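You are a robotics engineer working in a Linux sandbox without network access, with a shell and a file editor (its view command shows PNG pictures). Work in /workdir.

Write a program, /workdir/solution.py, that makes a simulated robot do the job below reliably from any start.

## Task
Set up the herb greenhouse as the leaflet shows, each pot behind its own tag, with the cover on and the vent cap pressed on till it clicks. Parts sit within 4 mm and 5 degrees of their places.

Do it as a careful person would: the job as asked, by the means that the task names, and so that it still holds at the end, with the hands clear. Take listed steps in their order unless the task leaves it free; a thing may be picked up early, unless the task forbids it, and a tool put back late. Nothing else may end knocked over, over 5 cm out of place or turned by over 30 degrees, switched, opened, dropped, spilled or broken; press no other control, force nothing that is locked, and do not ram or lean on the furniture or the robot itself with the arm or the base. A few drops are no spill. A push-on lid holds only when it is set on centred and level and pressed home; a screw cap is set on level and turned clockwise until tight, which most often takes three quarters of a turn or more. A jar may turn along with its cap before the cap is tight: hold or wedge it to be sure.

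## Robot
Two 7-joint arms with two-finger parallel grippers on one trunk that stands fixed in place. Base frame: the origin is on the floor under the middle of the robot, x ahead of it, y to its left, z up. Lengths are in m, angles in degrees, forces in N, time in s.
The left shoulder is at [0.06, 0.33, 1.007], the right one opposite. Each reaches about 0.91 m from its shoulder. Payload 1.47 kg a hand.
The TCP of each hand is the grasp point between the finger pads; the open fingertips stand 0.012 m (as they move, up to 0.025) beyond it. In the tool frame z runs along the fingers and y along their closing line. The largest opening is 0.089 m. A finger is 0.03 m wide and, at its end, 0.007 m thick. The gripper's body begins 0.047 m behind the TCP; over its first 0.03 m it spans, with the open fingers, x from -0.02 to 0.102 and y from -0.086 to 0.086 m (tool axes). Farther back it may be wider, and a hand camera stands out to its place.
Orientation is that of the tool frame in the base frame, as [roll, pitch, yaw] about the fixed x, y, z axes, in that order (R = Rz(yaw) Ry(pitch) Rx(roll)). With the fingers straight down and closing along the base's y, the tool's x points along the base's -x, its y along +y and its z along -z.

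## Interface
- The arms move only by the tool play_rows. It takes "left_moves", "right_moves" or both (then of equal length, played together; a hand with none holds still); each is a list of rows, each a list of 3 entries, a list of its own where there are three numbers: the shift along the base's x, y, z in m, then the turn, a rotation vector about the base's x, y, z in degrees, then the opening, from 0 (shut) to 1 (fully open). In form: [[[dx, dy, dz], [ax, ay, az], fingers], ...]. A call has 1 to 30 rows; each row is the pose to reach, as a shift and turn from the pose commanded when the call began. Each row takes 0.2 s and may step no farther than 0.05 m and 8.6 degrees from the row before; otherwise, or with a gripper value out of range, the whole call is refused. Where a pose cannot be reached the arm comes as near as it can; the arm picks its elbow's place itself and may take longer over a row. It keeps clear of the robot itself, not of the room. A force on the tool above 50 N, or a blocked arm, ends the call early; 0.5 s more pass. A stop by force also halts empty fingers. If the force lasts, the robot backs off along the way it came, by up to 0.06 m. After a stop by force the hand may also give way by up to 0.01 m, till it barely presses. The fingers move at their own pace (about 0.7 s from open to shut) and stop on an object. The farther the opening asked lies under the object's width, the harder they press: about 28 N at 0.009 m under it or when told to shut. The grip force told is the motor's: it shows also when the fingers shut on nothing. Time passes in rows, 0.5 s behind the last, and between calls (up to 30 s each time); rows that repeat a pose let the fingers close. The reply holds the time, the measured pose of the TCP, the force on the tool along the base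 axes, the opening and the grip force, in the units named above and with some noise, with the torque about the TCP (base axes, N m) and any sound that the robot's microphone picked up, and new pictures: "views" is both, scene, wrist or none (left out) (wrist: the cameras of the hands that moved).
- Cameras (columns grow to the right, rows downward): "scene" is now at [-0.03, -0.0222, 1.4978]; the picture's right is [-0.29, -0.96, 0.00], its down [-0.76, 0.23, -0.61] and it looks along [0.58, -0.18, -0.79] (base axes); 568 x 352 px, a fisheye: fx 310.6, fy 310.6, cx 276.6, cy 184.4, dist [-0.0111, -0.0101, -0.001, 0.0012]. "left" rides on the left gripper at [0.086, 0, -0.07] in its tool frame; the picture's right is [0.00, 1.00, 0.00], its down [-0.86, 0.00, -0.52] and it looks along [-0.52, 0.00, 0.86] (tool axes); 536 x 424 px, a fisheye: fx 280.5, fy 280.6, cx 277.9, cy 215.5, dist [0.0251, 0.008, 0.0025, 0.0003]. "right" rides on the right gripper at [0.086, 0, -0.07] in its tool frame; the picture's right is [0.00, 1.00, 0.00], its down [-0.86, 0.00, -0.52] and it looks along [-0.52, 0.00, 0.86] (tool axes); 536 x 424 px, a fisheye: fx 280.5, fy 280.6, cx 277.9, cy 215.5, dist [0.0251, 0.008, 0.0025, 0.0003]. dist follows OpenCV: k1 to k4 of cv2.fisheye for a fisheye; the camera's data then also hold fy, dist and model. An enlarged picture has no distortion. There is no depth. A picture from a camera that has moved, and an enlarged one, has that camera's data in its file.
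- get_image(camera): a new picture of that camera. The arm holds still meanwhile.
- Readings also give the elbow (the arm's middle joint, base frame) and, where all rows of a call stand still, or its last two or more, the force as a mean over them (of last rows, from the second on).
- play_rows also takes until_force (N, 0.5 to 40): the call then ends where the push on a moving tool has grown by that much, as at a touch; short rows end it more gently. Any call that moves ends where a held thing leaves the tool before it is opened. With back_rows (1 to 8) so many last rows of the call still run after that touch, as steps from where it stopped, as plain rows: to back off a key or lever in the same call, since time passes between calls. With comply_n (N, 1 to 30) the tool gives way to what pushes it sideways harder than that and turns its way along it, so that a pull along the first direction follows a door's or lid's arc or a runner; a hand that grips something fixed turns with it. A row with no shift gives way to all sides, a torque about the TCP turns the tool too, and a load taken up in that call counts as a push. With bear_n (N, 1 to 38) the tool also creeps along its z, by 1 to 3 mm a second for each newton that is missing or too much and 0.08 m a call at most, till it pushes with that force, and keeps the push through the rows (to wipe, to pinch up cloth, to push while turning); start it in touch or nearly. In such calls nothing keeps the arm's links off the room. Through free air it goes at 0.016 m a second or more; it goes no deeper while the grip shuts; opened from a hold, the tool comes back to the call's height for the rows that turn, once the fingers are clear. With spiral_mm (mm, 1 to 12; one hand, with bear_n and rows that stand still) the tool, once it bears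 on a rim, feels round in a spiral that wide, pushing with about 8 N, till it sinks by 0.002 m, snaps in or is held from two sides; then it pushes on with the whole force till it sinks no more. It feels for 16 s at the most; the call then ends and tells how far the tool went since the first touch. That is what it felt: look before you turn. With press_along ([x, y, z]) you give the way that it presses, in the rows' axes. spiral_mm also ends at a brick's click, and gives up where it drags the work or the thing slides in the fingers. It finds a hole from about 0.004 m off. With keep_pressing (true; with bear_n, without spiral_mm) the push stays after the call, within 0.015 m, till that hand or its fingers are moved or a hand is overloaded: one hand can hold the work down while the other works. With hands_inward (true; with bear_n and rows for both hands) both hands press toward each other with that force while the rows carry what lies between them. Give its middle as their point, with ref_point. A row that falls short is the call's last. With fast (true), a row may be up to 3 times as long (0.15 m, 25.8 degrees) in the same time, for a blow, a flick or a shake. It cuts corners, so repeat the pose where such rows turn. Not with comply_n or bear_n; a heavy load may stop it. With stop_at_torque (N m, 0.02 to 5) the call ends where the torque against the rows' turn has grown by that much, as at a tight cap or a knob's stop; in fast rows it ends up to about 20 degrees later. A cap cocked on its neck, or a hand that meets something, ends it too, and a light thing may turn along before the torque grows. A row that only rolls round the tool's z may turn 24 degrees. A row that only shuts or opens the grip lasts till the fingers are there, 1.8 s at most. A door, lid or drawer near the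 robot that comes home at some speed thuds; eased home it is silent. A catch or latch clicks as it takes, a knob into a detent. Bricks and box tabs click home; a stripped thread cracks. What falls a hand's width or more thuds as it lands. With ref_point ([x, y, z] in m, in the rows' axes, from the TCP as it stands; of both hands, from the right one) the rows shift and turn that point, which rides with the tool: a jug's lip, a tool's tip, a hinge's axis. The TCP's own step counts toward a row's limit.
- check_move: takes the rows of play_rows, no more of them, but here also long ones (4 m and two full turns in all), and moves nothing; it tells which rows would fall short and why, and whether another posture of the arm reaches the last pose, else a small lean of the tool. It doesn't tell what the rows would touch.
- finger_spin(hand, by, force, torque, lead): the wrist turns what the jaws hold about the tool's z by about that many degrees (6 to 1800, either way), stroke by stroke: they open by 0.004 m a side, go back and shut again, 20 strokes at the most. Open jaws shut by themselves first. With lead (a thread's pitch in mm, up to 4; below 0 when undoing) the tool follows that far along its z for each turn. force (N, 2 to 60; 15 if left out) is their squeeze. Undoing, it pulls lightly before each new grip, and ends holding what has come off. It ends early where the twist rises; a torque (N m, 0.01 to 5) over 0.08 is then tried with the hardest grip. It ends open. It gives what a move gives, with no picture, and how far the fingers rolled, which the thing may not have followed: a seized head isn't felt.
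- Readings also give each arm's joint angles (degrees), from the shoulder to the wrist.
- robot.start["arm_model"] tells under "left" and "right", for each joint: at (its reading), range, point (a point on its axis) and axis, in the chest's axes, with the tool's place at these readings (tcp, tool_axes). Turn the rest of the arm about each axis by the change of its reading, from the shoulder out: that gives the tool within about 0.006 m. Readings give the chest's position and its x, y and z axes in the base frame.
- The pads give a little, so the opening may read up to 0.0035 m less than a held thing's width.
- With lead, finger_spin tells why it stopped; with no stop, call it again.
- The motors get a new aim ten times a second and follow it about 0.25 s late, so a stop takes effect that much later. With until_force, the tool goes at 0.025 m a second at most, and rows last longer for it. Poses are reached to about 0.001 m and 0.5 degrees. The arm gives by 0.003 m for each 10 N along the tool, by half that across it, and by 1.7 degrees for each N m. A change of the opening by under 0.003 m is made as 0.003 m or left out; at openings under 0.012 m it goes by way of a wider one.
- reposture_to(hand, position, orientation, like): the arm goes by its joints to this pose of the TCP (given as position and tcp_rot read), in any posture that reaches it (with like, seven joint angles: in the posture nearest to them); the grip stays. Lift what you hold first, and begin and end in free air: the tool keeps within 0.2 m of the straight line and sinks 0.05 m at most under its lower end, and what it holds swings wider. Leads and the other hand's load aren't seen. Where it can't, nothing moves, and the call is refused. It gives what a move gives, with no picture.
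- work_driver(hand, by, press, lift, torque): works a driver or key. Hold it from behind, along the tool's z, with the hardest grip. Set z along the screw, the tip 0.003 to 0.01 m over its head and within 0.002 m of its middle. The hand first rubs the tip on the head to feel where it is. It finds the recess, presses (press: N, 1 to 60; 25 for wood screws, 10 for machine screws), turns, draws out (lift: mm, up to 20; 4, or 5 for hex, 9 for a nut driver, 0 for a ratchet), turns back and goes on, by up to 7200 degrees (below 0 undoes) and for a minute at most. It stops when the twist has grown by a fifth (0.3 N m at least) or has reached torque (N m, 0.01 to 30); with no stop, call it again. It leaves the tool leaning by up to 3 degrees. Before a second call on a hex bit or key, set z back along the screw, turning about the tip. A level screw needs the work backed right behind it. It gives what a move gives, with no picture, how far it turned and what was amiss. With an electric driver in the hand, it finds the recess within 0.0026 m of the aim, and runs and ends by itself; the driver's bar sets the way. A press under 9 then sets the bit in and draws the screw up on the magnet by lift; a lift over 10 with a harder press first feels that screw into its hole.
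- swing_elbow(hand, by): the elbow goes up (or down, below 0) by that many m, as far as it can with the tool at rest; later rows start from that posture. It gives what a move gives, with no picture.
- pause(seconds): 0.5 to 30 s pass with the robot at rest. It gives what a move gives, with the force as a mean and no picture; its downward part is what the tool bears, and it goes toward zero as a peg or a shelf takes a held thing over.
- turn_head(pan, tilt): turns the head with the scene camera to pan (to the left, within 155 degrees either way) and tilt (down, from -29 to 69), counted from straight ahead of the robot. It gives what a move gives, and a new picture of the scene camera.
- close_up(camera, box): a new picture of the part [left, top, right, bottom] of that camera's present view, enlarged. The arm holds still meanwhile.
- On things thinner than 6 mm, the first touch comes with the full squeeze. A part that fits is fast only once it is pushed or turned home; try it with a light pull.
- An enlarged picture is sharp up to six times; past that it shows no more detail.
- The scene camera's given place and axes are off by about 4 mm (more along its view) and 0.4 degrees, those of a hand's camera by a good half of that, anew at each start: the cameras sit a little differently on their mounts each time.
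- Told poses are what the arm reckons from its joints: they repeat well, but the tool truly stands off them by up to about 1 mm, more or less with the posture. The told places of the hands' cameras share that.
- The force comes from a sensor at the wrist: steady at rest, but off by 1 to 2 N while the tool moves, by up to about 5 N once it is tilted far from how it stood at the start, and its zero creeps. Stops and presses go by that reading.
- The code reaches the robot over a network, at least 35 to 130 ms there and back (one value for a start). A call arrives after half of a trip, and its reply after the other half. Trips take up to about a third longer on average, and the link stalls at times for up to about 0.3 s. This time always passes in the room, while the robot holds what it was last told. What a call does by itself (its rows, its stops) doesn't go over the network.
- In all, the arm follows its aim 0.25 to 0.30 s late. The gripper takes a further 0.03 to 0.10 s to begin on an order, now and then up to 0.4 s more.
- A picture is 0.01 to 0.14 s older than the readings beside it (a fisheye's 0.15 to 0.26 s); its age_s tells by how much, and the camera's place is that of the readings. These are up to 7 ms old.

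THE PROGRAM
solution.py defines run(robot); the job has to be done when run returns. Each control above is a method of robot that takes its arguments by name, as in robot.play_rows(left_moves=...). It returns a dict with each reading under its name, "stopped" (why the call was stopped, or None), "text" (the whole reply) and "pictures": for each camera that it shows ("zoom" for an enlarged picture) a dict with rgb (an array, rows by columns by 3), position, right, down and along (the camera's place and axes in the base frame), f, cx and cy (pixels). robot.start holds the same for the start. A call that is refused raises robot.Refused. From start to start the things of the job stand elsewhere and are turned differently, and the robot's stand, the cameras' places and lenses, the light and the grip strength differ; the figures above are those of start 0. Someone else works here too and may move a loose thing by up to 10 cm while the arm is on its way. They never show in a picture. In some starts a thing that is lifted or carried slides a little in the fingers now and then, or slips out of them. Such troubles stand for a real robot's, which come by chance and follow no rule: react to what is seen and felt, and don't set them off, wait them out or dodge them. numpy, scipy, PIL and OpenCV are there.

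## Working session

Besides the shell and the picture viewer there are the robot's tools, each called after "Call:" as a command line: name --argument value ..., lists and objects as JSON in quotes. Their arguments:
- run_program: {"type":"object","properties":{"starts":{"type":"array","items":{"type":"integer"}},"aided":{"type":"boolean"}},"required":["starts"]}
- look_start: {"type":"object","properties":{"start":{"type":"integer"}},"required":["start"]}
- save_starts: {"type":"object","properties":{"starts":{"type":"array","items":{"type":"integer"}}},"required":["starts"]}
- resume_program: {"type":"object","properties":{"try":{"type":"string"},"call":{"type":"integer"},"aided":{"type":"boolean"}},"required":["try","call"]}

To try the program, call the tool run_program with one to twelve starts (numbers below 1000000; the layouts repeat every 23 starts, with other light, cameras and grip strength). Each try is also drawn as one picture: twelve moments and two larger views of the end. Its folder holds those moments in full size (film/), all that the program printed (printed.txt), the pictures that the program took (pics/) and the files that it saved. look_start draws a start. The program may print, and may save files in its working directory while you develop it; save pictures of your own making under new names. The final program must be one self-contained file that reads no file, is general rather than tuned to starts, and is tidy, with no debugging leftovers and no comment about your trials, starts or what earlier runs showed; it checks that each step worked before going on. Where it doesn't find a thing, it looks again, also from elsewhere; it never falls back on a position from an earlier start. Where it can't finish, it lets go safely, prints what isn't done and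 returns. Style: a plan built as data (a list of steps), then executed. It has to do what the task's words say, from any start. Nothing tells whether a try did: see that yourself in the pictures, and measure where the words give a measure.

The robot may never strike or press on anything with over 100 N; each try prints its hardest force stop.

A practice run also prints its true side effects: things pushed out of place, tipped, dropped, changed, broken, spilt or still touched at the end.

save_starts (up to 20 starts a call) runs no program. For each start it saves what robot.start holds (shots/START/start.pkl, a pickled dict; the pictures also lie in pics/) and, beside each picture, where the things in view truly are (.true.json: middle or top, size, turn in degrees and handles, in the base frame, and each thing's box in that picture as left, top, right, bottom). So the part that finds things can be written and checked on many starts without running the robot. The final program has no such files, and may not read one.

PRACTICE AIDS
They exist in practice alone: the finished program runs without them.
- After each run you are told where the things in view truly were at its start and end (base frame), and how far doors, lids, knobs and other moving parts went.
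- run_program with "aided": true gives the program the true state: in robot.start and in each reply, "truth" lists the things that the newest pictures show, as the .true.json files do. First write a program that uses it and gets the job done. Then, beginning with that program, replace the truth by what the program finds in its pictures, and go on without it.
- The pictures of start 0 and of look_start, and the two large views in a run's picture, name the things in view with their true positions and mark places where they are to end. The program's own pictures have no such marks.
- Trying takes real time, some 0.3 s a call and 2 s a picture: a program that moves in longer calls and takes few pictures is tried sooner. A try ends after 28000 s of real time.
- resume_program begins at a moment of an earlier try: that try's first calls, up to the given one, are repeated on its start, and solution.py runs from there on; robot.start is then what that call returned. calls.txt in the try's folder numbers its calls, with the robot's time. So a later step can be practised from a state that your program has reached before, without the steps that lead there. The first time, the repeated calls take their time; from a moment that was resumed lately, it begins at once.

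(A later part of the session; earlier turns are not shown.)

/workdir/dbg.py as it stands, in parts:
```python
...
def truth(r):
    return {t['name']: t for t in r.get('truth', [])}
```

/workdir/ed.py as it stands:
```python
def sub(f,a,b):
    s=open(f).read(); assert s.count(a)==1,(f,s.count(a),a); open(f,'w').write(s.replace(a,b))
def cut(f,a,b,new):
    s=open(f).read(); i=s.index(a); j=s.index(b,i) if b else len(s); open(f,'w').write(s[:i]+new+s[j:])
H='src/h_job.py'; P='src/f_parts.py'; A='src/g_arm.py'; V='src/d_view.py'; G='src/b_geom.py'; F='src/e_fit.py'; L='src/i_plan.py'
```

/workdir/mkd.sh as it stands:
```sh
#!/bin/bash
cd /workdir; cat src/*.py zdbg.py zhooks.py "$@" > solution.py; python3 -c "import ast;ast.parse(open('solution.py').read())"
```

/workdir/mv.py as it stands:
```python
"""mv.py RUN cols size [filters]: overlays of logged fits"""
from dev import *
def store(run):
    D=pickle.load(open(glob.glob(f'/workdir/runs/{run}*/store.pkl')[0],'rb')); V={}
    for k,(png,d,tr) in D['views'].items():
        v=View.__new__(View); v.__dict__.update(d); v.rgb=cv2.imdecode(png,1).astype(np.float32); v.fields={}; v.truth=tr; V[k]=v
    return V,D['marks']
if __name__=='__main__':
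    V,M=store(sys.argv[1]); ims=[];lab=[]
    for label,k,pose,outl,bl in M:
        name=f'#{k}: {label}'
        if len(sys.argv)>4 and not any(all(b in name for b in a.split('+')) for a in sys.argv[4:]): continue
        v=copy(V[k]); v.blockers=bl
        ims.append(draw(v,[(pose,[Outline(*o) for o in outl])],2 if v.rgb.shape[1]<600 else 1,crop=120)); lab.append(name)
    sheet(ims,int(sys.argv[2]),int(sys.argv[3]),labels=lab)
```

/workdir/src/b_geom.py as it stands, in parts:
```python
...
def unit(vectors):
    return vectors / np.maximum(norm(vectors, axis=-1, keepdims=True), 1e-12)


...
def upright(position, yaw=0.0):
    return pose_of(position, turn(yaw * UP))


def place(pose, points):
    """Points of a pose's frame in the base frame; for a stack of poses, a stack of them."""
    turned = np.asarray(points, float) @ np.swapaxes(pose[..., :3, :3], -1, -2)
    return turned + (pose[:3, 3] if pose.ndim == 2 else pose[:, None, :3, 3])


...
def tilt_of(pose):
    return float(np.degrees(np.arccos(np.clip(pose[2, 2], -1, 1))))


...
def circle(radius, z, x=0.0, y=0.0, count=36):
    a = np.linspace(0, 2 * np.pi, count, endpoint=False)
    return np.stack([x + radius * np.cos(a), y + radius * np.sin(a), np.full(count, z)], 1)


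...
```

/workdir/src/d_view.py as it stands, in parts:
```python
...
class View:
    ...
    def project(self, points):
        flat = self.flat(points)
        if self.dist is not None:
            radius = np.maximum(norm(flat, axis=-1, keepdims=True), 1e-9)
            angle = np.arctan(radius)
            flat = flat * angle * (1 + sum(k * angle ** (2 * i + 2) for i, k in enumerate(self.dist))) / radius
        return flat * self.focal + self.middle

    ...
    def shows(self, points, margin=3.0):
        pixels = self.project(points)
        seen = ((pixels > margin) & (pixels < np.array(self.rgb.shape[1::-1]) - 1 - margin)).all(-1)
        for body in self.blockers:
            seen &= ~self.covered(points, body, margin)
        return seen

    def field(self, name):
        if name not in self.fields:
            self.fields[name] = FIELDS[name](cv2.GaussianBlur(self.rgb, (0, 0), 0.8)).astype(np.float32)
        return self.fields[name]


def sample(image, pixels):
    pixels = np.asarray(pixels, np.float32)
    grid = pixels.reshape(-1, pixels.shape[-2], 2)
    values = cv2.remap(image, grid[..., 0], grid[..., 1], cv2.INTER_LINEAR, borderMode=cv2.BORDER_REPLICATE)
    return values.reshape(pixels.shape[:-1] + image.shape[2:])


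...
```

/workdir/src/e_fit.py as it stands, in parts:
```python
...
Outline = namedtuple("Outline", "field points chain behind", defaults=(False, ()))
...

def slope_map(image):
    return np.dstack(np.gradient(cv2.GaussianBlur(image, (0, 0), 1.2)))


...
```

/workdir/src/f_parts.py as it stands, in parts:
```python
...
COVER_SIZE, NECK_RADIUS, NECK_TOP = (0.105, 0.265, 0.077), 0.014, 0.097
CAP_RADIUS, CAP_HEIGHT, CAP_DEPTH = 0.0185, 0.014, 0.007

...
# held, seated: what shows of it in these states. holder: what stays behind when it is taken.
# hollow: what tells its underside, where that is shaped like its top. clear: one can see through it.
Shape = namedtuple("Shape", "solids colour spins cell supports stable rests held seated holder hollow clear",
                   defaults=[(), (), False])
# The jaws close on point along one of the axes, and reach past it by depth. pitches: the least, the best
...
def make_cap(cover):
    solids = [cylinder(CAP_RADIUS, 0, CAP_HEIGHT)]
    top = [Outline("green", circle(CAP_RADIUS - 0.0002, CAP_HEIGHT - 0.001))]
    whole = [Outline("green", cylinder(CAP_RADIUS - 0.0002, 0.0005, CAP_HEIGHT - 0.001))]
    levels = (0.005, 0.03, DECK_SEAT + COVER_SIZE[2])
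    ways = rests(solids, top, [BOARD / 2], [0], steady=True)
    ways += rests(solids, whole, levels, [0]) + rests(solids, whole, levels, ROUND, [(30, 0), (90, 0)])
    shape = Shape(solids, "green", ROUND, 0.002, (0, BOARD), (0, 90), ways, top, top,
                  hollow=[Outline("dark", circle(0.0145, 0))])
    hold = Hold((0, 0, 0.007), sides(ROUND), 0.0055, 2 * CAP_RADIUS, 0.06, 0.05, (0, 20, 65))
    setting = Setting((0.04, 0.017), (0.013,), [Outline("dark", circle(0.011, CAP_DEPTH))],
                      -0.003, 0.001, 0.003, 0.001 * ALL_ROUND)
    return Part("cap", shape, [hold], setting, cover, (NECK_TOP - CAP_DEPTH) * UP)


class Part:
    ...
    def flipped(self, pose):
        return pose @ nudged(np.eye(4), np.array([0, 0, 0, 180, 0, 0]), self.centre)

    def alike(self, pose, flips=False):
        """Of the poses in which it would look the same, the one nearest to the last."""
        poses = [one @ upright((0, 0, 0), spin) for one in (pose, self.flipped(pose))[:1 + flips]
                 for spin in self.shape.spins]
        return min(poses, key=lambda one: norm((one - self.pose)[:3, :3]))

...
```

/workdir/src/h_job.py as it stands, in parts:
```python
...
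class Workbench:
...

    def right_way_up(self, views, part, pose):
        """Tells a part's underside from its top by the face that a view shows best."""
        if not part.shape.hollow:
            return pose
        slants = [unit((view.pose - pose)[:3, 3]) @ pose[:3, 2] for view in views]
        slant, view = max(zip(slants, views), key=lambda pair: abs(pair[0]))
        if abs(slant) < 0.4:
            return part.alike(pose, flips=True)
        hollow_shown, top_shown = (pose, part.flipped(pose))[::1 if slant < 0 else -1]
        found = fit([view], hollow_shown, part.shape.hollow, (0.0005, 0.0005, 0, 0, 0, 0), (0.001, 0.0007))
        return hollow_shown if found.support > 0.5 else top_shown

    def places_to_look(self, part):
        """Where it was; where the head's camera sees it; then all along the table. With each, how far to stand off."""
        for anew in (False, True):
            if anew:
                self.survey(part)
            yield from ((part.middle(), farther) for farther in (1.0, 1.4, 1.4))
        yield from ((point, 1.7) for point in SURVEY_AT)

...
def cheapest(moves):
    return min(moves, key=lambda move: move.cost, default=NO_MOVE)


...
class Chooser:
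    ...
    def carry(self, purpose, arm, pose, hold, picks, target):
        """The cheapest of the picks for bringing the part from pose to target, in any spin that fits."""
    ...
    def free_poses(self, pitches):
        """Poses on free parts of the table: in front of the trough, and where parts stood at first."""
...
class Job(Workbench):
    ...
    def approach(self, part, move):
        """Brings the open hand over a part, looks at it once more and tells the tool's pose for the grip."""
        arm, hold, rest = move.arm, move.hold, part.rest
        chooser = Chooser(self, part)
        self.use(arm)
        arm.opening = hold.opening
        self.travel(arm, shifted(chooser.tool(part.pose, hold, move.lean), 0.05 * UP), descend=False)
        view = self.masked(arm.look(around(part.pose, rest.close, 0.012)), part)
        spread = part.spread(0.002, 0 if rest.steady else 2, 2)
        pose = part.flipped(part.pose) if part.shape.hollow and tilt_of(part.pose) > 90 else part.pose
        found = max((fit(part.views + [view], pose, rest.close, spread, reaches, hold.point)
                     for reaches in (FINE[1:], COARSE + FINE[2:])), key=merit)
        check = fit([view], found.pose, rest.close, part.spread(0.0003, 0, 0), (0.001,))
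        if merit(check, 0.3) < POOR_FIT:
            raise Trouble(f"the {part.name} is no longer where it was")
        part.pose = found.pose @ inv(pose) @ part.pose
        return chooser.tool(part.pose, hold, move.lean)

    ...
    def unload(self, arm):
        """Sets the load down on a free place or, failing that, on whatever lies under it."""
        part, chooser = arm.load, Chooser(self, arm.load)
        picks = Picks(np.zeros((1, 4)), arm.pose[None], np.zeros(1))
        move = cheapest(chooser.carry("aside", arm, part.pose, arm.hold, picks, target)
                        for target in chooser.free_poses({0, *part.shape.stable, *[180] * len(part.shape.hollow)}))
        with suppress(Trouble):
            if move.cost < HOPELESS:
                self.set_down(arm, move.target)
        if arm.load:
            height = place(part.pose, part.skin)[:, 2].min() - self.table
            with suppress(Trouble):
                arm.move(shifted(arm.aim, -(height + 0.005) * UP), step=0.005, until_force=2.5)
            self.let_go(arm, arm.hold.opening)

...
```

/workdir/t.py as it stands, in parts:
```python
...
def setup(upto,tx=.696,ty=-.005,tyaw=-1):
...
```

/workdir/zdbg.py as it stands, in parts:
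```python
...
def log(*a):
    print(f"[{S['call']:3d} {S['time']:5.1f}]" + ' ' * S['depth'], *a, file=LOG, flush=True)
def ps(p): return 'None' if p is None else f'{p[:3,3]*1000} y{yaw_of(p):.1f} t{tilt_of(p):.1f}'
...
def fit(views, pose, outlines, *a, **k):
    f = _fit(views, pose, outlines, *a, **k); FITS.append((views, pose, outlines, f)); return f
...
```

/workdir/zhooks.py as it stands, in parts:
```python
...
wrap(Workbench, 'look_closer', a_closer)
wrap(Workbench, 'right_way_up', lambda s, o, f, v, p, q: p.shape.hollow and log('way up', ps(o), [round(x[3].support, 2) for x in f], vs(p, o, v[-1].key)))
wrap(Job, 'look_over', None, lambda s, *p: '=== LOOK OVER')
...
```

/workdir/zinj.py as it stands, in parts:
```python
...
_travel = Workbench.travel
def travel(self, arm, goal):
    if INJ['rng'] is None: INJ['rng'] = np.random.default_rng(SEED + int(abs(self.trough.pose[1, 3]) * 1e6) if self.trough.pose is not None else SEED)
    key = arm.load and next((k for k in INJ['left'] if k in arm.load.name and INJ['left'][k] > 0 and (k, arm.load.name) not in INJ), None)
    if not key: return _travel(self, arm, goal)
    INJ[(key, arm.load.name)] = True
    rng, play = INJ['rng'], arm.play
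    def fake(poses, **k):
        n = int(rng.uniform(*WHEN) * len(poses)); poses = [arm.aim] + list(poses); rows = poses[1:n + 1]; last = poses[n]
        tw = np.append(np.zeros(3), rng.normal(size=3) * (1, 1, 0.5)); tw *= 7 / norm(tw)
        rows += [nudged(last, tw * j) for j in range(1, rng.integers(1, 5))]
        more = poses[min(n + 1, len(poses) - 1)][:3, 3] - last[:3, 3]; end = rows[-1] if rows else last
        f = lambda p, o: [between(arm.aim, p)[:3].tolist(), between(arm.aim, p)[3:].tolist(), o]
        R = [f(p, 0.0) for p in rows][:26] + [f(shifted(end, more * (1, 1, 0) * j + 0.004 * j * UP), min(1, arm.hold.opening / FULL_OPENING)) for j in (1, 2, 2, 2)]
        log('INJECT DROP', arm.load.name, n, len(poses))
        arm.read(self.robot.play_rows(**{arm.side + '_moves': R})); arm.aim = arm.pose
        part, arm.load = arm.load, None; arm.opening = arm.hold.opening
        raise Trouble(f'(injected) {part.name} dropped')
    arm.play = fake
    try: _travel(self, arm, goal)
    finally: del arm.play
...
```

View /workdir/tmp/m.png

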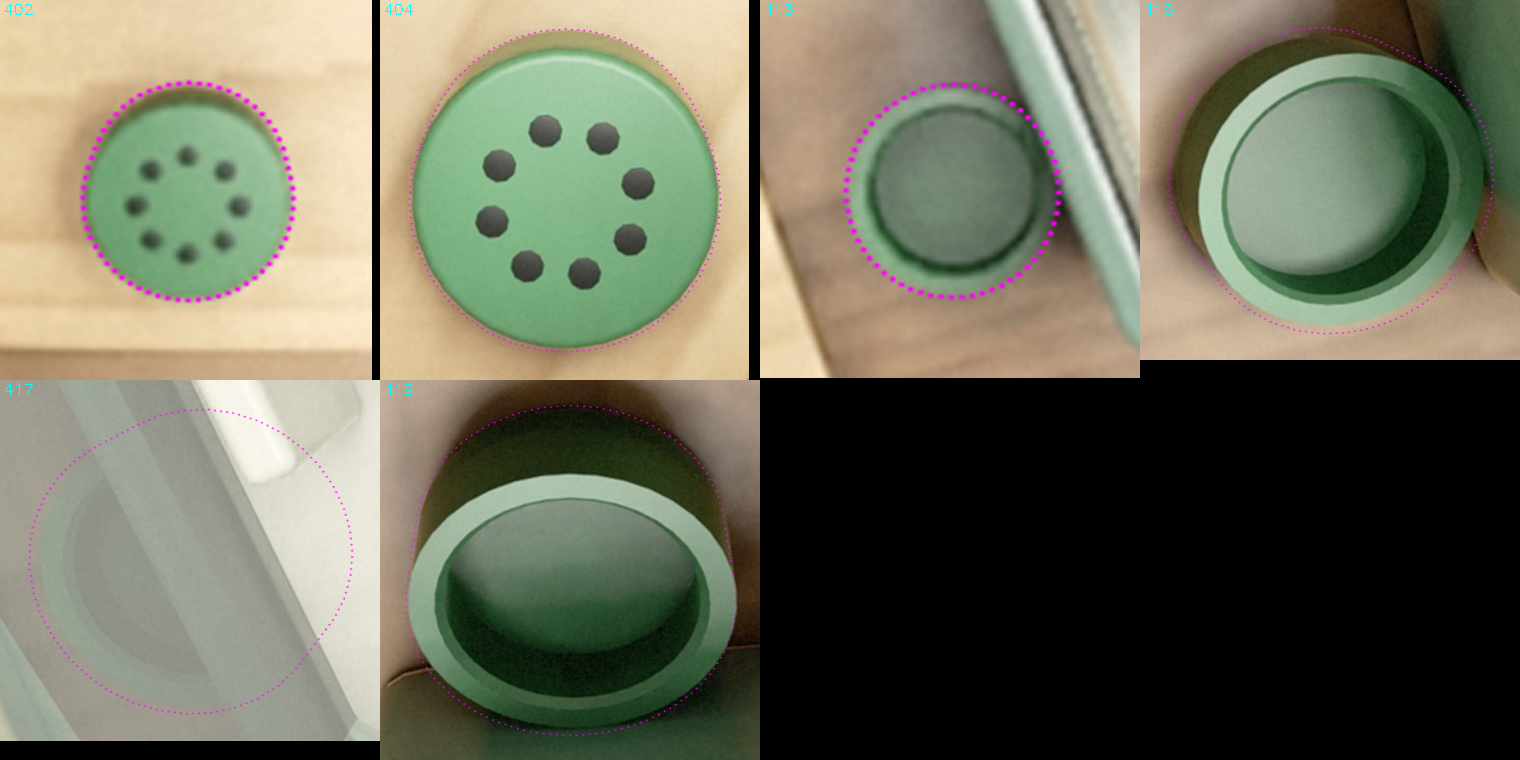

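```bash
cd /workdir && cat > t2.py <<'E'
from t import *
J,p=setup('cap')
data=[]
for run in ('022_start0','022_start1','023_start2','023_start3','023_start4','023_start5','023_start7','024_start6','024_start8'):
    V,M=store(run)
    for l,k,q,*_ in M:
        if l.endswith(' cap') and k>10 and not V[k].from_afar:
            t=V[k].truth.get('vent cap')
            data.append((run,l,k,V[k],q,t and t['tilt']))
for r,sp,re in ((0.0145,0.0005,(0.001,0.0007)),(0.015,0.001,(0.002,0.001)),(0.0153,0.001,(0.002,0.0012)),(0.015,0.001,(0.002,0.002))):
    out=[(d[5],d[2],round(fit([d[3]],p.flipped(d[4]),[Outline('dark',circle(r,0))],(sp,sp,0,0,0,0),re).support,2)) for d in data]
    print(r,'flipped',[(k,s) for t,k,s in out if t and t>90],'upright',sorted([s for t,k,s in out if t is not None and t<90])[-6:])
# dots
def dots(v,q):
    vals=sample(v.field('bright'),v.project(place(q,circle(0.0093,CAP_HEIGHT,count=64))))
    return abs(np.fft.rfft(vals)[8])/vals.sum()
print('flipped',[(d[2],round(dots(d[3],d[4]),3)) for d in data if d[5] and d[5]>90])
print('upright',[(d[1][:4],round(dots(d[3],d[4]),3)) for d in data if d[5] is not None and d[5]<90])
E
python3 t2.py
```

```text
0.0145 flipped [(413, np.float64(0.52)), (415, np.float64(0.55)), (417, np.float64(0.32)), (415, np.float64(0.36)), (417, np.float64(0.31)), (419, np.float64(0.56))] upright [np.float64(0.04), np.float64(0.04), np.float64(0.05), np.float64(0.06), np.float64(0.06), np.float64(0.1)]
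0.015 flipped [(413, np.float64(0.85)), (415, np.float64(0.79)), (417, np.float64(0.33)), (415, np.float64(0.82)), (417, np.float64(0.34)), (419, np.float64(0.59))] upright [np.float64(0.28), np.float64(0.28), np.float64(0.28), np.float64(0.28), np.float64(0.28), np.float64(0.29)]
0.0153 flipped [(413, np.float64(0.85)), (415, np.float64(0.55)), (417, np.float64(0.36)), (415, np.float64(0.74)), (417, np.float64(0.33)), (419, np.float64(0.68))] upright [np.float64(0.28), np.float64(0.28), np.float64(0.29), np.float64(0.29), np.float64(0.29), np.float64(0.3)]
0.015 flipped [(413, np.float64(0.85)), (415, np.float64(0.74)), (417, np.float64(0.32)), (415, np.float64(1.0)), (417, np.float64(0.36)), (419, np.float64(0.71))] upright [np.float64(0.27), np.float64(0.27), np.float64(0.28), np.float64(0.29), np.float64(0.29), np.float64(0.3)]
flipped [(413, np.float32(0.004)), (415, np.float32(0.011)), (417, np.float32(0.004)), (415, np.float32(0.01)), (417, np.float32(0.002)), (419, np.float32(0.008))]
upright [('sear', np.float32(0.168)), ('take', np.float32(0.362)), ('load', np.float32(0.237)), ('load', np.float32(0.398)), ('seat', np.float32(0.346)), ('seat', np.float32(0.285)), ('sear', np.float32(0.178)), ('take', np.float32(0.367)), ('load', np.float32(0.214)), ('load', np.float32(0.372)), ('seat', np.float32(0.32)), ('seat', np.float32(0.283)), ('sear', np.float32(0.139)), ('take', np.float32(0.373)), ('load', np.float32(0.197)), ('load', np.float32(0.401)), ('seat', np.float32(0.347)), ('seat', np.float32(0.298)), ('sear', np.float32(0.133)), ('take', np.float32(0.361)), ('load', np.float32(0.19)), ('load', np.float32(0.38)), ('load', np.float32(0.391)), ('load', np.float32(0.394)), ('load', np.float32(0.399)), ('load', np.float32(0.396)), ('seat', np.float32(0.352)), ('seat',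 np.float32(0.292)), ('sear', np.float32(0.151)), ('take', np.float32(0.359)), ('load', np.float32(0.231)), ('load', np.float32(0.403)), ('seat', np.float32(0.372)), ('seat', np.float32(0.292)), ('sear', np.float32(0.095)), ('take', np.float32(0.002)), ('sear', np.float32(0.033)), ('take', np.float32(0.187)), ('load', np.float32(0.126)), ('load', np.float32(0.392)), ('seat', np.float32(0.311)), ('seat', np.float32(0.263)), ('sear', np.float32(0.137)), ('take', np.float32(0.345)), ('load', np.float32(0.204)), ('load', np.float32(0.377)), ('seat', np.float32(0.347)), ('seat', np.float32(0.278)), ('sear', np.float32(0.148)), ('take', np.float32(0.363)), ('sear', np.float32(0.218)), ('sear', np.float32(0.13)), ('sear', np.float32(0.422)), ('clos', np.float32(0.13)), ('clos', np.float32(0.438)), ('take', np.float32(0.226)), ('load', np.float32(0.29)), ('load', np.float32(0.433)), ('seat', np.float32(0.299)), ('seat', np.float32(0.293)), ('sear', np.float32(0.167)), ('take', np.float32(0.346))]
```

```bash
cd /workdir && cat > t3.py <<'E'
from ed import *
cut(H,'    def right_way_up(','    def places_to_look(','''    def right_way_up(self, views, part, pose):
        """Tells a part's top from its underside by whether its ring of vent holes shows."""
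        if not (part.shape.vents and part.upset):
            return pose
        slants = sorted(((unit((view.pose - pose)[:3, 3]) @ pose[:3, 2], view) for view in views),
                        key=lambda pair: -abs(pair[0]))
        faces = [(pose if slant > 0 else part.flipped(pose), view) for slant, view in slants if abs(slant) > 0.4]
        for face, view in faces:
            if ripple(view, place(face, circle(VENT_RING, CAP_HEIGHT, count=64)), part.shape.vents) > 0.035:
                return face
        return part.flipped(faces[0][0]) if faces else part.alike(pose, flips=True)

''')
sub(F,'def slope_map(','''def ripple(view, ring, count):
    """How strongly the brightness goes up and down count times round a ring of points."""
    values = sample(view.field("bright"), view.project(ring))
    return abs(np.fft.rfft(values)[count]) / max(values.sum(), 1e-6)


def slope_map(''')
sub(P,'CAP_RADIUS, CAP_HEIGHT, CAP_DEPTH = 0.0185, 0.014, 0.007','CAP_RADIUS, CAP_HEIGHT, CAP_DEPTH, VENT_RING = 0.0185, 0.014, 0.007, 0.0093')
sub(P,"# hollow: what tells its underside, where that is shaped like its top. clear: one can see through it.","# vents: how many holes tell its top from an underside of the same shape. clear: one can see through it.")
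sub(P,'holder hollow clear",\n                   defaults=[(), (), False])','holder vents clear",\n                   defaults=[(), 0, False])')
sub(P,''' ways, top, top,
                  hollow=[Outline("dark", circle(0.0145, 0))])''',' ways, top, top, vents=8)')
sub(H,'part.shape.hollow and tilt_of','part.shape.vents and tilt_of')
sub(H,'''        move = cheapest(chooser.carry("aside", arm, part.pose, arm.hold, picks, target)
                        for target in chooser.free_poses({0, *part.shape.stable, *[180] * len(part.shape.hollow)}))''','''        pitches = {0, 180 if part.shape.vents else 0, *part.shape.stable}
        move = cheapest(chooser.carry("aside", arm, part.pose, arm.hold, picks, target)
                        for target in chooser.free_poses(pitches))''')
sub('zhooks.py',"p.shape.hollow and log('way up', ps(o), [round(x[3].support, 2) for x in f],","p.shape.vents and log('way up', ps(o),")
sub('zinj.py','def travel(self, arm, goal):','def travel(self, arm, goal, **kw):')
sub('zinj.py','return _travel(self, arm, goal)','return _travel(self, arm, goal, **kw)')
sub('zinj.py','try: _travel(self, arm, goal)','try: _travel(self, arm, goal, **kw)')
E
python3 t3.py && grep -n hollow src/*.py z*.py; cat > t2.py <<'E'
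from t import *
V,M=store('024_start8'); J,p=setup('cap'); p.pose=upright((.687,.141,.74)); p.upset=True
for k in (413,415,417,419): print(k,tilt_of(J.right_way_up([V[k]],p,upright((.6868,.1405,.741)))))
for k in (402,404): print(k,tilt_of(J.right_way_up([V[k]],p,[m[2] for m in M if m[1]==k][0])))
E
python3 t2.py; ./mkd.sh
```

```text
413 180.0
415 180.0
417 180.0
419 180.0
402 0.0
404 0.0
```

Call:
run_program --starts '[6,9,10,11]' --aided true

```text
start 6: the program ran to its end; ended at 505 s after 290 calls; force stops 0; side effects: none; picture: runs/025_start6/film.png
truly, at the start (base frame, m): herb trough middle [0.696, -0.005, 0.771], turned -91.0 degrees; pot deck middle [0.669, -0.236, 0.777], turned 2.0 degrees; basil pot middle [0.675, 0.24, 0.789], turned -90.0 degrees; basil tag middle [0.766, 0.34, 0.775], turned -90.0 degrees; chives pot middle [0.765, 0.24, 0.789], turned -40.0 degrees; chives tag middle [0.636, 0.34, 0.775], turned -90.0 degrees; sage pot middle [0.601, 0.229, 0.789], turned 81.0 degrees; sage tag middle [0.701, 0.34, 0.775], turned -90.0 degrees; clear cover middle [0.674, -0.367, 0.798], turned 2.0 degrees; vent cap middle [0.575, 0.34, 0.757], turned -90.0 degrees
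truly, at the end (base frame, m): herb trough middle [0.696, -0.005, 0.771], turned -90.0 degrees; pot deck middle [0.696, -0.005, 0.805], turned -91.0 degrees; basil pot middle [0.711, 0.073, 0.793], turned -88.0 degrees; basil tag middle [0.661, 0.072, 0.807], turned -91.0 degrees; chives pot middle [0.71, -0.005, 0.793], turned -41.0 degrees; chives tag middle [0.66, -0.005, 0.807], turned -91.0 degrees; sage pot middle [0.71, -0.083, 0.793], turned 94.0 degrees; sage tag middle [0.659, -0.084, 0.807], turned -90.0 degrees; clear cover middle [0.696, -0.004, 0.842], turned 90.0 degrees; vent cap middle [0.696, -0.004, 0.889], turned -93.0 degrees; right herb greenhouse board middle [0.671, -0.301, 0.751], turned -88.0 degrees
hang the basil pot in its hole: the basil pot does not sit in its place
hang the basil pot in its hole: the basil pot does not sit in its place
stick the basil tag in its slot: the basil tag does not go down on its seat
The greenhouse is set up.
calls 290 time 504.5

start 9: the program ran to its end; ended at 399 s after 214 calls; force stops 0; side effects: none; picture: runs/025_start9/film.png
truly, at the start (base frame, m): herb trough middle [0.725, 0.092, 0.771], turned -82.0 degrees; pot deck middle [0.693, -0.152, 0.777], turned 2.0 degrees; basil pot middle [0.669, 0.338, 0.789], turned -88.0 degrees; basil tag middle [0.755, 0.441, 0.775], turned -88.0 degrees; chives pot middle [0.771, 0.329, 0.789], turned -146.0 degrees; chives tag middle [0.625, 0.436, 0.775], turned -88.0 degrees; sage pot middle [0.579, 0.334, 0.789], turned 12.0 degrees; sage tag middle [0.69, 0.439, 0.775], turned -88.0 degrees; clear cover middle [0.698, -0.283, 0.798], turned 2.0 degrees; vent cap middle [0.575, 0.418, 0.757], turned -61.0 degrees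; left herb greenhouse board middle [0.682, 0.383, 0.758], turned -88.0 degrees
truly, at the end (base frame, m): herb trough middle [0.725, 0.092, 0.771], turned -82.0 degrees; pot deck middle [0.725, 0.092, 0.805], turned -82.0 degrees; basil pot middle [0.728, 0.171, 0.793], turned -83.0 degrees; basil tag middle [0.678, 0.164, 0.807], turned -82.0 degrees; chives pot middle [0.739, 0.093, 0.793], turned -148.0 degrees; chives tag middle [0.69, 0.087, 0.807], turned -82.0 degrees; sage pot middle [0.75, 0.016, 0.793], turned 18.0 degrees; sage tag middle [0.7, 0.01, 0.807], turned -83.0 degrees; clear cover middle [0.725, 0.092, 0.843], turned 98.0 degrees; vent cap middle [0.725, 0.092, 0.889], turned -96.0 degrees; left herb greenhouse board middle [0.682, 0.383, 0.758], turned -88.0 degrees
hang the chives pot in its hole: the chives pot slipped out of the fingers
The greenhouse is set up.
calls 214 time 399.3

start 10: the program ran to its end; ended at 595 s after 303 calls; force stops 0; side effects: none; picture: runs/025_start10/film.png
truly, at the start (base frame, m): herb trough middle [0.718, -0.049, 0.771], turned -105.0 degrees; pot deck middle [0.699, -0.315, 0.777], turned -5.0 degrees; basil pot middle [0.675, 0.19, 0.789], turned -90.0 degrees; basil tag middle [0.765, 0.29, 0.775], turned -90.0 degrees; chives pot middle [0.779, 0.205, 0.789], turned 24.0 degrees; chives tag middle [0.635, 0.29, 0.775], turned -90.0 degrees; sage pot middle [0.585, 0.19, 0.789], turned 10.0 degrees; sage tag middle [0.7, 0.29, 0.775], turned -90.0 degrees; clear cover middle [0.689, -0.445, 0.798], turned -5.0 degrees; vent cap middle [0.581, 0.278, 0.757], turned -159.0 degrees; right herb greenhouse board middle [0.694, -0.38, 0.751], turned -95.0 degrees
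truly, at the end (base frame, m): herb trough middle [0.718, -0.049, 0.771], turned -105.0 degrees; pot deck middle [0.718, -0.05, 0.805], turned -105.0 degrees; basil pot middle [0.751, 0.021, 0.793], turned -91.0 degrees; basil tag middle [0.703, 0.034, 0.807], turned -105.0 degrees; chives pot middle [0.732, -0.053, 0.793], turned 22.0 degrees; chives tag middle [0.683, -0.041, 0.807], turned -105.0 degrees; sage pot middle [0.711, -0.129, 0.793], turned 14.0 degrees; sage tag middle [0.663, -0.116, 0.807], turned -105.0 degrees; clear cover middle [0.719, -0.048, 0.842], turned 75.0 degrees; vent cap middle [0.719, -0.048, 0.889], turned -159.0 degrees; right herb greenhouse board middle [0.694, -0.38, 0.751], turned -95.0 degrees
stick the basil tag in its slot: the basil tag slipped out of the fingers
stick the basil tag in its slot: the basil tag is no longer where it was
stick the basil tag in its slot: the fingers did not close on the basil tag
stick the basil tag in its slot: the basil tag slipped out of the fingers
stick the basil tag in its slot: the right arm fell short of its aim (stopped in row 2 (right hand): the held thing left the tool; the commanded pose is now the measured one)
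The greenhouse is set up.
calls 303 time 594.7

start 11: the program ran to its end; ended at 724 s after 221 calls; force stops 0; side effects: none; picture: runs/025_start11/film.png
truly, at the start (base frame, m): herb trough middle [0.719, 0.108, 0.771], turned -98.0 degrees; pot deck middle [0.676, -0.139, 0.777], turned 1.0 degrees; basil pot middle [0.673, 0.341, 0.789], turned -89.0 degrees; basil tag middle [0.762, 0.443, 0.775], turned -89.0 degrees; chives pot middle [0.763, 0.343, 0.789], turned -39.0 degrees; chives tag middle [0.632, 0.441, 0.775], turned -89.0 degrees; sage pot middle [0.583, 0.331, 0.789], turned 7.0 degrees; sage tag middle [0.697, 0.442, 0.775], turned -89.0 degrees; clear cover middle [0.678, -0.27, 0.798], turned 1.0 degrees; vent cap middle [0.571, 0.44, 0.757], turned -89.0 degrees
truly, at the end (base frame, m): herb trough middle [0.719, 0.108, 0.771], turned -98.0 degrees; pot deck middle [0.674, -0.141, 0.777], turned 1.0 degrees; basil pot middle [0.673, 0.341, 0.789], turned -89.0 degrees; basil tag middle [0.762, 0.443, 0.775], turned -89.0 degrees; chives pot middle [0.763, 0.343, 0.789], turned -39.0 degrees; chives tag middle [0.632, 0.441, 0.775], turned -89.0 degrees; sage pot middle [0.583, 0.331, 0.789], turned 7.0 degrees; sage tag middle [0.697, 0.442, 0.775], turned -89.0 degrees; clear cover middle [0.678, -0.27, 0.798], turned 1.0 degrees; vent cap middle [0.571, 0.44, 0.757], turned -89.0 degrees; left herb greenhouse board middle [0.687, 0.387, 0.758], turned -89.0 degrees
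lay the deck in the trough: the fingers met something over the deck
lay the deck in the trough: the fingers met something over the deck
lay the deck in the trough: the deck can't be laid so that it can be put in
lay the deck in the trough: the deck is no longer where it was
lay the deck in the trough: the right arm fell short of its aim (out of reach)
lay the deck in the trough: no hand can get at the deck
Not done: lay the deck in the trough; hang the basil pot in its hole; hang the chives pot in its hole; hang the sage pot in its hole; stick the basil tag in its slot; stick the chives tag in its slot; stick the sage tag in its slot; look over the pots and tags; put the cover on; set the cap on the vent; press the cap till it clicks
calls 221 time 724.4
```

```bash
cd /workdir && head -75 runs/025_start11/log.txt | cut -c1-210
```

```text
[  1   3.3] . l repo 0 [ 450.4  528.  1049.8] w 0.0888 g 0.0 F [0.3 0.5 0. ] [-30 -15   0 122   5  65 -31]  
[  2   6.2] . r repo 0 [ 449.9 -528.6 1050. ] w 0.0888 g 0.0 F [0.2 0.1 0.4] [-28 -15  -1 122   5  65 -31]  
[  7   7.3] search trough 0.96 rest 0 [721.4 101.  740. ] y-7.9 t0.0 | err [ 2.4 -7.   0. ] yaw 0.1 true tilt 0
[  7   7.3] search trough 0.56 rest 0 [ 635.6 -155.4  740. ] y-90.2 t0.0 | err [ -83.4 -263.4    0. ] yaw -82.2 true tilt 0
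[  7   7.3] search trough 0.61 rest 0 [557.4 315.6 740. ] y0.1 t0.0 | err [-161.6  207.6    0. ] yaw 8.1 true tilt 0
[  7   7.3] search trough 0.46 rest 0 [ 637.9 -429.8  740. ] y-90.3 t0.0 | err [ -81.1 -537.8    0. ] yaw -82.3 true tilt 0
[  7   7.3] search deck 0.23 rest 1 [767.8 124.9 748. ] y-7.4 t0.0 | err [ 91.8 263.9 -15.5] yaw 81.6 true tilt 0
[  7   7.3] search deck 0.97 rest 0 [ 678.  -148.7  765. ] y90.6 t0.0 | err [ 2.  -9.7  1.5] yaw -0.4 true tilt 0
[  7   7.3] search deck 0.25 rest 0 [699.8 426.3 765. ] y90.8 t0.0 | err [ 23.8 565.3   1.5] yaw -0.2 true tilt 0
[  7   7.3] search deck 0.25 rest 0 [ 733.8 -291.6  765. ] y85.5 t0.0 | err [  57.8 -152.6    1.5] yaw -5.5 true tilt 0
[  7   7.3] search cover 0.53 rest 0 [704.6 103.7 745. ] y-7.8 t0.0 | err [ 26.6 373.7  -4.5] yaw 81.2 true tilt 0
[  7   7.3] search cover 0.97 rest 0 [ 682.7 -281.5  745. ] y-89.4 t0.0 | err [  4.7 -11.5  -4.5] yaw -0.4 true tilt 0
[  7   7.3] search cover 0.39 rest 0 [581.5 392.8 745. ] y-89.2 t0.0 | err [-96.5 662.8  -4.5] yaw -0.2 true tilt 0
[  7   7.3] search cover 0.92 rest 0 [ 683.  -281.1  745. ] y-89.4 t0.0 | err [  5.  -11.1  -4.5] yaw -0.4 true tilt 0
[  7   7.3] search basil pot 0.73 rest 0 [678.8 336.9 745. ] y0.0 t0.0 | err [ 5.8 -4.1 -5. ] yaw 0.0 true tilt 0
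[  7   7.3] search basil pot 0.11 rest 0 [ 641.5 -127.8  745. ] y0.0 t0.0 | err [ -31.5 -468.8   -5. ] yaw 0.0 true tilt 0
[  7   7.3] search basil pot 0.74 rest 0 [679.  336.9 745. ] y0.0 t0.0 | err [ 6.  -4.1 -5. ] yaw 0.0 true tilt 0
[  7   7.3] search basil pot 0.08 rest 0 [ 544.5 -335.5  745. ] y0.0 t0.0 | err [-128.5 -676.5   -5. ] yaw 0.0 true tilt 0
[  7   7.3] search chives pot 0.89 rest 0 [770.2 338.4 745. ] y0.0 t0.0 | err [ 7.2 -4.6 -5. ] yaw 0.0 true tilt 0
[  7   7.3] search chives pot 0.08 rest 0 [740.9 -17.9 745. ] y0.0 t0.0 | err [ -22.1 -360.9   -5. ] yaw 0.0 true tilt 0
[  7   7.3] search chives pot 0.89 rest 0 [770.5 338.4 745. ] y0.0 t0.0 | err [ 7.5 -4.6 -5. ] yaw 0.0 true tilt 0
[  7   7.3] search chives pot 0.10 rest 0 [ 820.5 -319.8  745. ] y0.0 t0.0 | err [  57.5 -662.8   -5. ] yaw 0.0 true tilt 0
[  7   7.3] search sage pot 0.77 rest 0 [587.7 326.5 745. ] y0.0 t0.0 | err [ 4.7 -4.5 -5. ] yaw 0.0 true tilt 0
[  7   7.3] search sage pot 0.15 rest 0 [ 641.8 -127.8  745. ] y0.0 t0.0 | err [  58.8 -458.8   -5. ] yaw 0.0 true tilt 0
[  7   7.3] search sage pot 0.81 rest 0 [587.9 326.5 745. ] y0.0 t0.0 | err [ 4.9 -4.5 -5. ] yaw 0.0 true tilt 0
[  7   7.3] search sage pot 0.08 rest 0 [ 546.  -302.5  745. ] y0.0 t0.0 | err [ -37.  -633.5   -5. ] yaw 0.0 true tilt 0
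[  7   7.3] search cap 0.37 rest 0 [826.7 355.  745. ] y0.0 t0.0 | err [255.7 -85.   -5. ] yaw 0.0 true tilt 0
[  7   7.3] search cap 0.37 rest 0 [794.  -30.7 745. ] y0.0 t0.0 | err [ 223.  -470.7   -5. ] yaw 0.0 true tilt 0
[  7   7.3] search cap 0.62 rest 0 [575.2 435.5 745. ] y0.0 t0.0 | err [ 4.2 -4.5 -5. ] yaw 0.0 true tilt 0
[  7   7.3] search cap 0.13 rest 0 [ 773.6 -316.   745. ] y0.0 t0.0 | err [ 202.6 -756.    -5. ] yaw 0.0 true tilt 0
[  7   7.3] search basil tag 0.18 rest 0 [686.7 249.8 750. ] y-89.5 t0.0 | err [ -75.3 -193.2    0. ] yaw 89.5 true tilt 1
[  7   7.3] search basil tag 0.18 rest 0 [652.8 -38.6 750. ] y-88.9 t0.0 | err [-109.2 -481.6    0. ] yaw -89.9 true tilt 1
[  7   7.3] search basil tag 0.76 rest 0 [760.5 434.7 750. ] y-2.4 t0.0 | err [-1.5 -8.3  0. ] yaw -3.4 true tilt 1
[  7   7.3] search basil tag 0.18 rest 0 [ 911.3 -513.9  750. ] y-75.4 t0.0 | err [ 149.3 -956.9    0. ] yaw -76.4 true tilt 1
[  7   7.3] search chives tag 0.21 rest 0 [608.8 325.2 750. ] y-26.6 t0.0 | err [ -23.2 -115.8    0. ] yaw -27.6 true tilt 1
[  7   7.3] search chives tag 0.26 rest 0 [ 771.8 -108.8  750. ] y0.8 t0.0 | err [ 139.8 -549.8    0. ] yaw -0.2 true tilt 1
[  7   7.3] search chives tag 0.83 rest 0 [633.3 434.2 750. ] y-2.7 t0.0 | err [ 1.3 -6.8  0. ] yaw -3.7 true tilt 1
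[  7   7.3] search chives tag 0.19 rest 0 [ 606.9 -319.5  750. ] y-78.0 t0.0 | err [ -25.1 -760.5    0. ] yaw -79.0 true tilt 1
[  7   7.3] search sage tag 0.24 rest 0 [792.9 347.1 750. ] y-50.2 t0.0 | err [ 95.9 -94.9   0. ] yaw -51.2 true tilt 1
[  7   7.3] search sage tag 0.25 rest 0 [758.6 -21.  750. ] y-6.1 t0.0 | err [  61.6 -463.     0. ] yaw -7.1 true tilt 1
[  7   7.3] search sage tag 0.97 rest 0 [698.9 435.3 750. ] y0.1 t0.0 | err [ 1.9 -6.7  0. ] yaw -0.9 true tilt 1
[  7   7.3] search sage tag 0.12 rest 0 [ 493.9 -488.2  750. ] y-83.6 t0.0 | err [-203.1 -930.2    0. ] yaw -84.6 true tilt 1
[  9  23.1] === PUT deck
[ 10  28.7]  . r play 22 [693.   83.  936.9] w 0.0888 g 0.1 F [ 0.2 -0.1  0.2] [ 16  42  24  77 -25  36  14]  
[ 11  28.7]  calibrate 0.89 [-3.9 -0.4  4.4 -0.  -0.  -0. ]
[ 12  28.7]  search trough 1.00 rest 0 [719.3 108.  740.1] y-7.9 t0.0 | err [0.3 0.  0.1] yaw 0.1 true tilt 0
[ 13  31.9]  . r play 11 [ 689.7 -144.9  948. ] w 0.0888 g 0.0 F [-0.1  0.   0.4] [ -1  28  22  89 -13  50   8]  
[ 14  31.9]  calibrate 0.82 [-3.9 -0.4  4.4 -0.  -0.  -0. ]
[ 15  31.9]  search deck 1.00 rest 0 [ 676.1 -139.   766.4] y90.7 t0.0 | err [ 0.1 -0.   2.9] yaw -0.3 true tilt 0
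[ 15  31.9]  TAKE deck seat 0.28 r [-269.3   30.     0.     0. ] -> [719.3 108.  793.8] y-7.9 t0.0
[ 16  37.5]   . r play 16 [ 676.8 -178.3  846.1] w 0.0396 g 0.1 F [ 0.   0.  -0.1] [-31  50  49  89  -7  52 -82]  
[ 17  37.5]  take deck sup 0.93 seen 0.98 moved [ 0.4 -0.6 -0.2  0.   0.   0. ] | err [ 0.5 -0.7  2.7] yaw -0.2 true tilt 0
[ 17  37.5]     check sup 1.00 seen 0.97
[ 18  40.7]  . r play 15 [ 677.3 -178.7  803.5] w 0.0396 g 0.1 F [0.1 0.5 0.3] [-30  54  47  89  -9  48 -83] stopped in row 12 (right hand): the force on the tool changed by as mu 
[ 18  40.7]  TROUBLE in put the fingers met something over the deck
[ 18  40.7] === RECOVER
[ 19  42.3]  . r play 5 [ 677.  -178.3  823.5] w 0.0396 g 0.0 F [0.  0.2 0.1] [-31  52  48  89  -8  49 -82]  
[ 19  42.3] === PUT deck
[ 20  45.6]  . r play 13 [692.5  90.2 943.6] w 0.0883 g 0.0 F [-0.2  0.   0.2] [ 24  40  14  76 -15  34   8]  
[ 21  45.6]  calibrate 0.91 [-3.4 -0.3  3.9 -0.  -0.   0. ]
[ 22  45.6]  search trough 1.00 rest 0 [719.2 108.7 740.1] y-7.9 t0.0 | err [0.2 0.7 0.1] yaw 0.1 true tilt 0
[ 23  48.9]  . r play 11 [ 687.1 -136.8  948.3] w 0.0883 g 0.1 F [-0.1  0.5  0.2] [ 8 26 11 90 -7 49  4]  
[ 24  48.9]  search deck 1.00 rest 0 [ 676.4 -139.1  766.8] y90.7 t0.0 | err [ 0.4 -0.1  3.3] yaw -0.3 true tilt 0
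[ 24  48.9]  TAKE deck seat 1.79 r [-269.3   30.     0.     0. ] -> [719.2 108.7 793.8] y-7.9 t0.0
[ 25  54.4]   . r play 16 [ 676.9 -178.4  847. ] w 0.04 g 0.0 F [0.1 0.4 0.1] [-23  44  37  89   6  51 -90]  
[ 26  54.4]  take deck sup 0.99 seen 0.98 moved [ 0.1 -0.4  0.1  0.   0.   0.1] | err [ 0.5 -0.5  3.4] yaw -0.2 true tilt 0
[ 26  54.4]     check sup 1.00 seen 0.97
[ 27  57.5]  . r play 14 [ 677.4 -178.5  803.7] w 0.04 g 0.1 F [0.  0.3 0. ] [-22  48  36  90   5  47 -91] stopped in row 12 (right hand): the force on the tool changed by as mu 
[ 27  57.5]  TROUBLE in put the fingers met something over the deck
[ 27  57.5] === RECOVER
[ 28  59.1]  . r play 5 [ 677.6 -178.6  824.5] w 0.04 g 0.0 F [-0.4  0.1 -0.1] [-23  46  36  89   6  49 -90]  
[ 28  59.1] === PUT deck
[ 29  62.4]  . r play 13 [692.4  90.8 942. ] w 0.0888 g 0.0 F [-0.3  0.1  0.3] [30 40  4 76 -4 34  2]  
[ 30  62.4]  search trough 1.00 rest 0 [719.1 108.2 740.1] y-7.9 t0.0 | err [0.1 0.2 0.1] yaw 0.1 true tilt 0
[ 31  65.4]  . r play 11 [ 687.7 -136.3  949.7] w 0.0888 g 0.0 F [-0.3  0.4  0.1] [17 26  0 89  0 49  0]  
```

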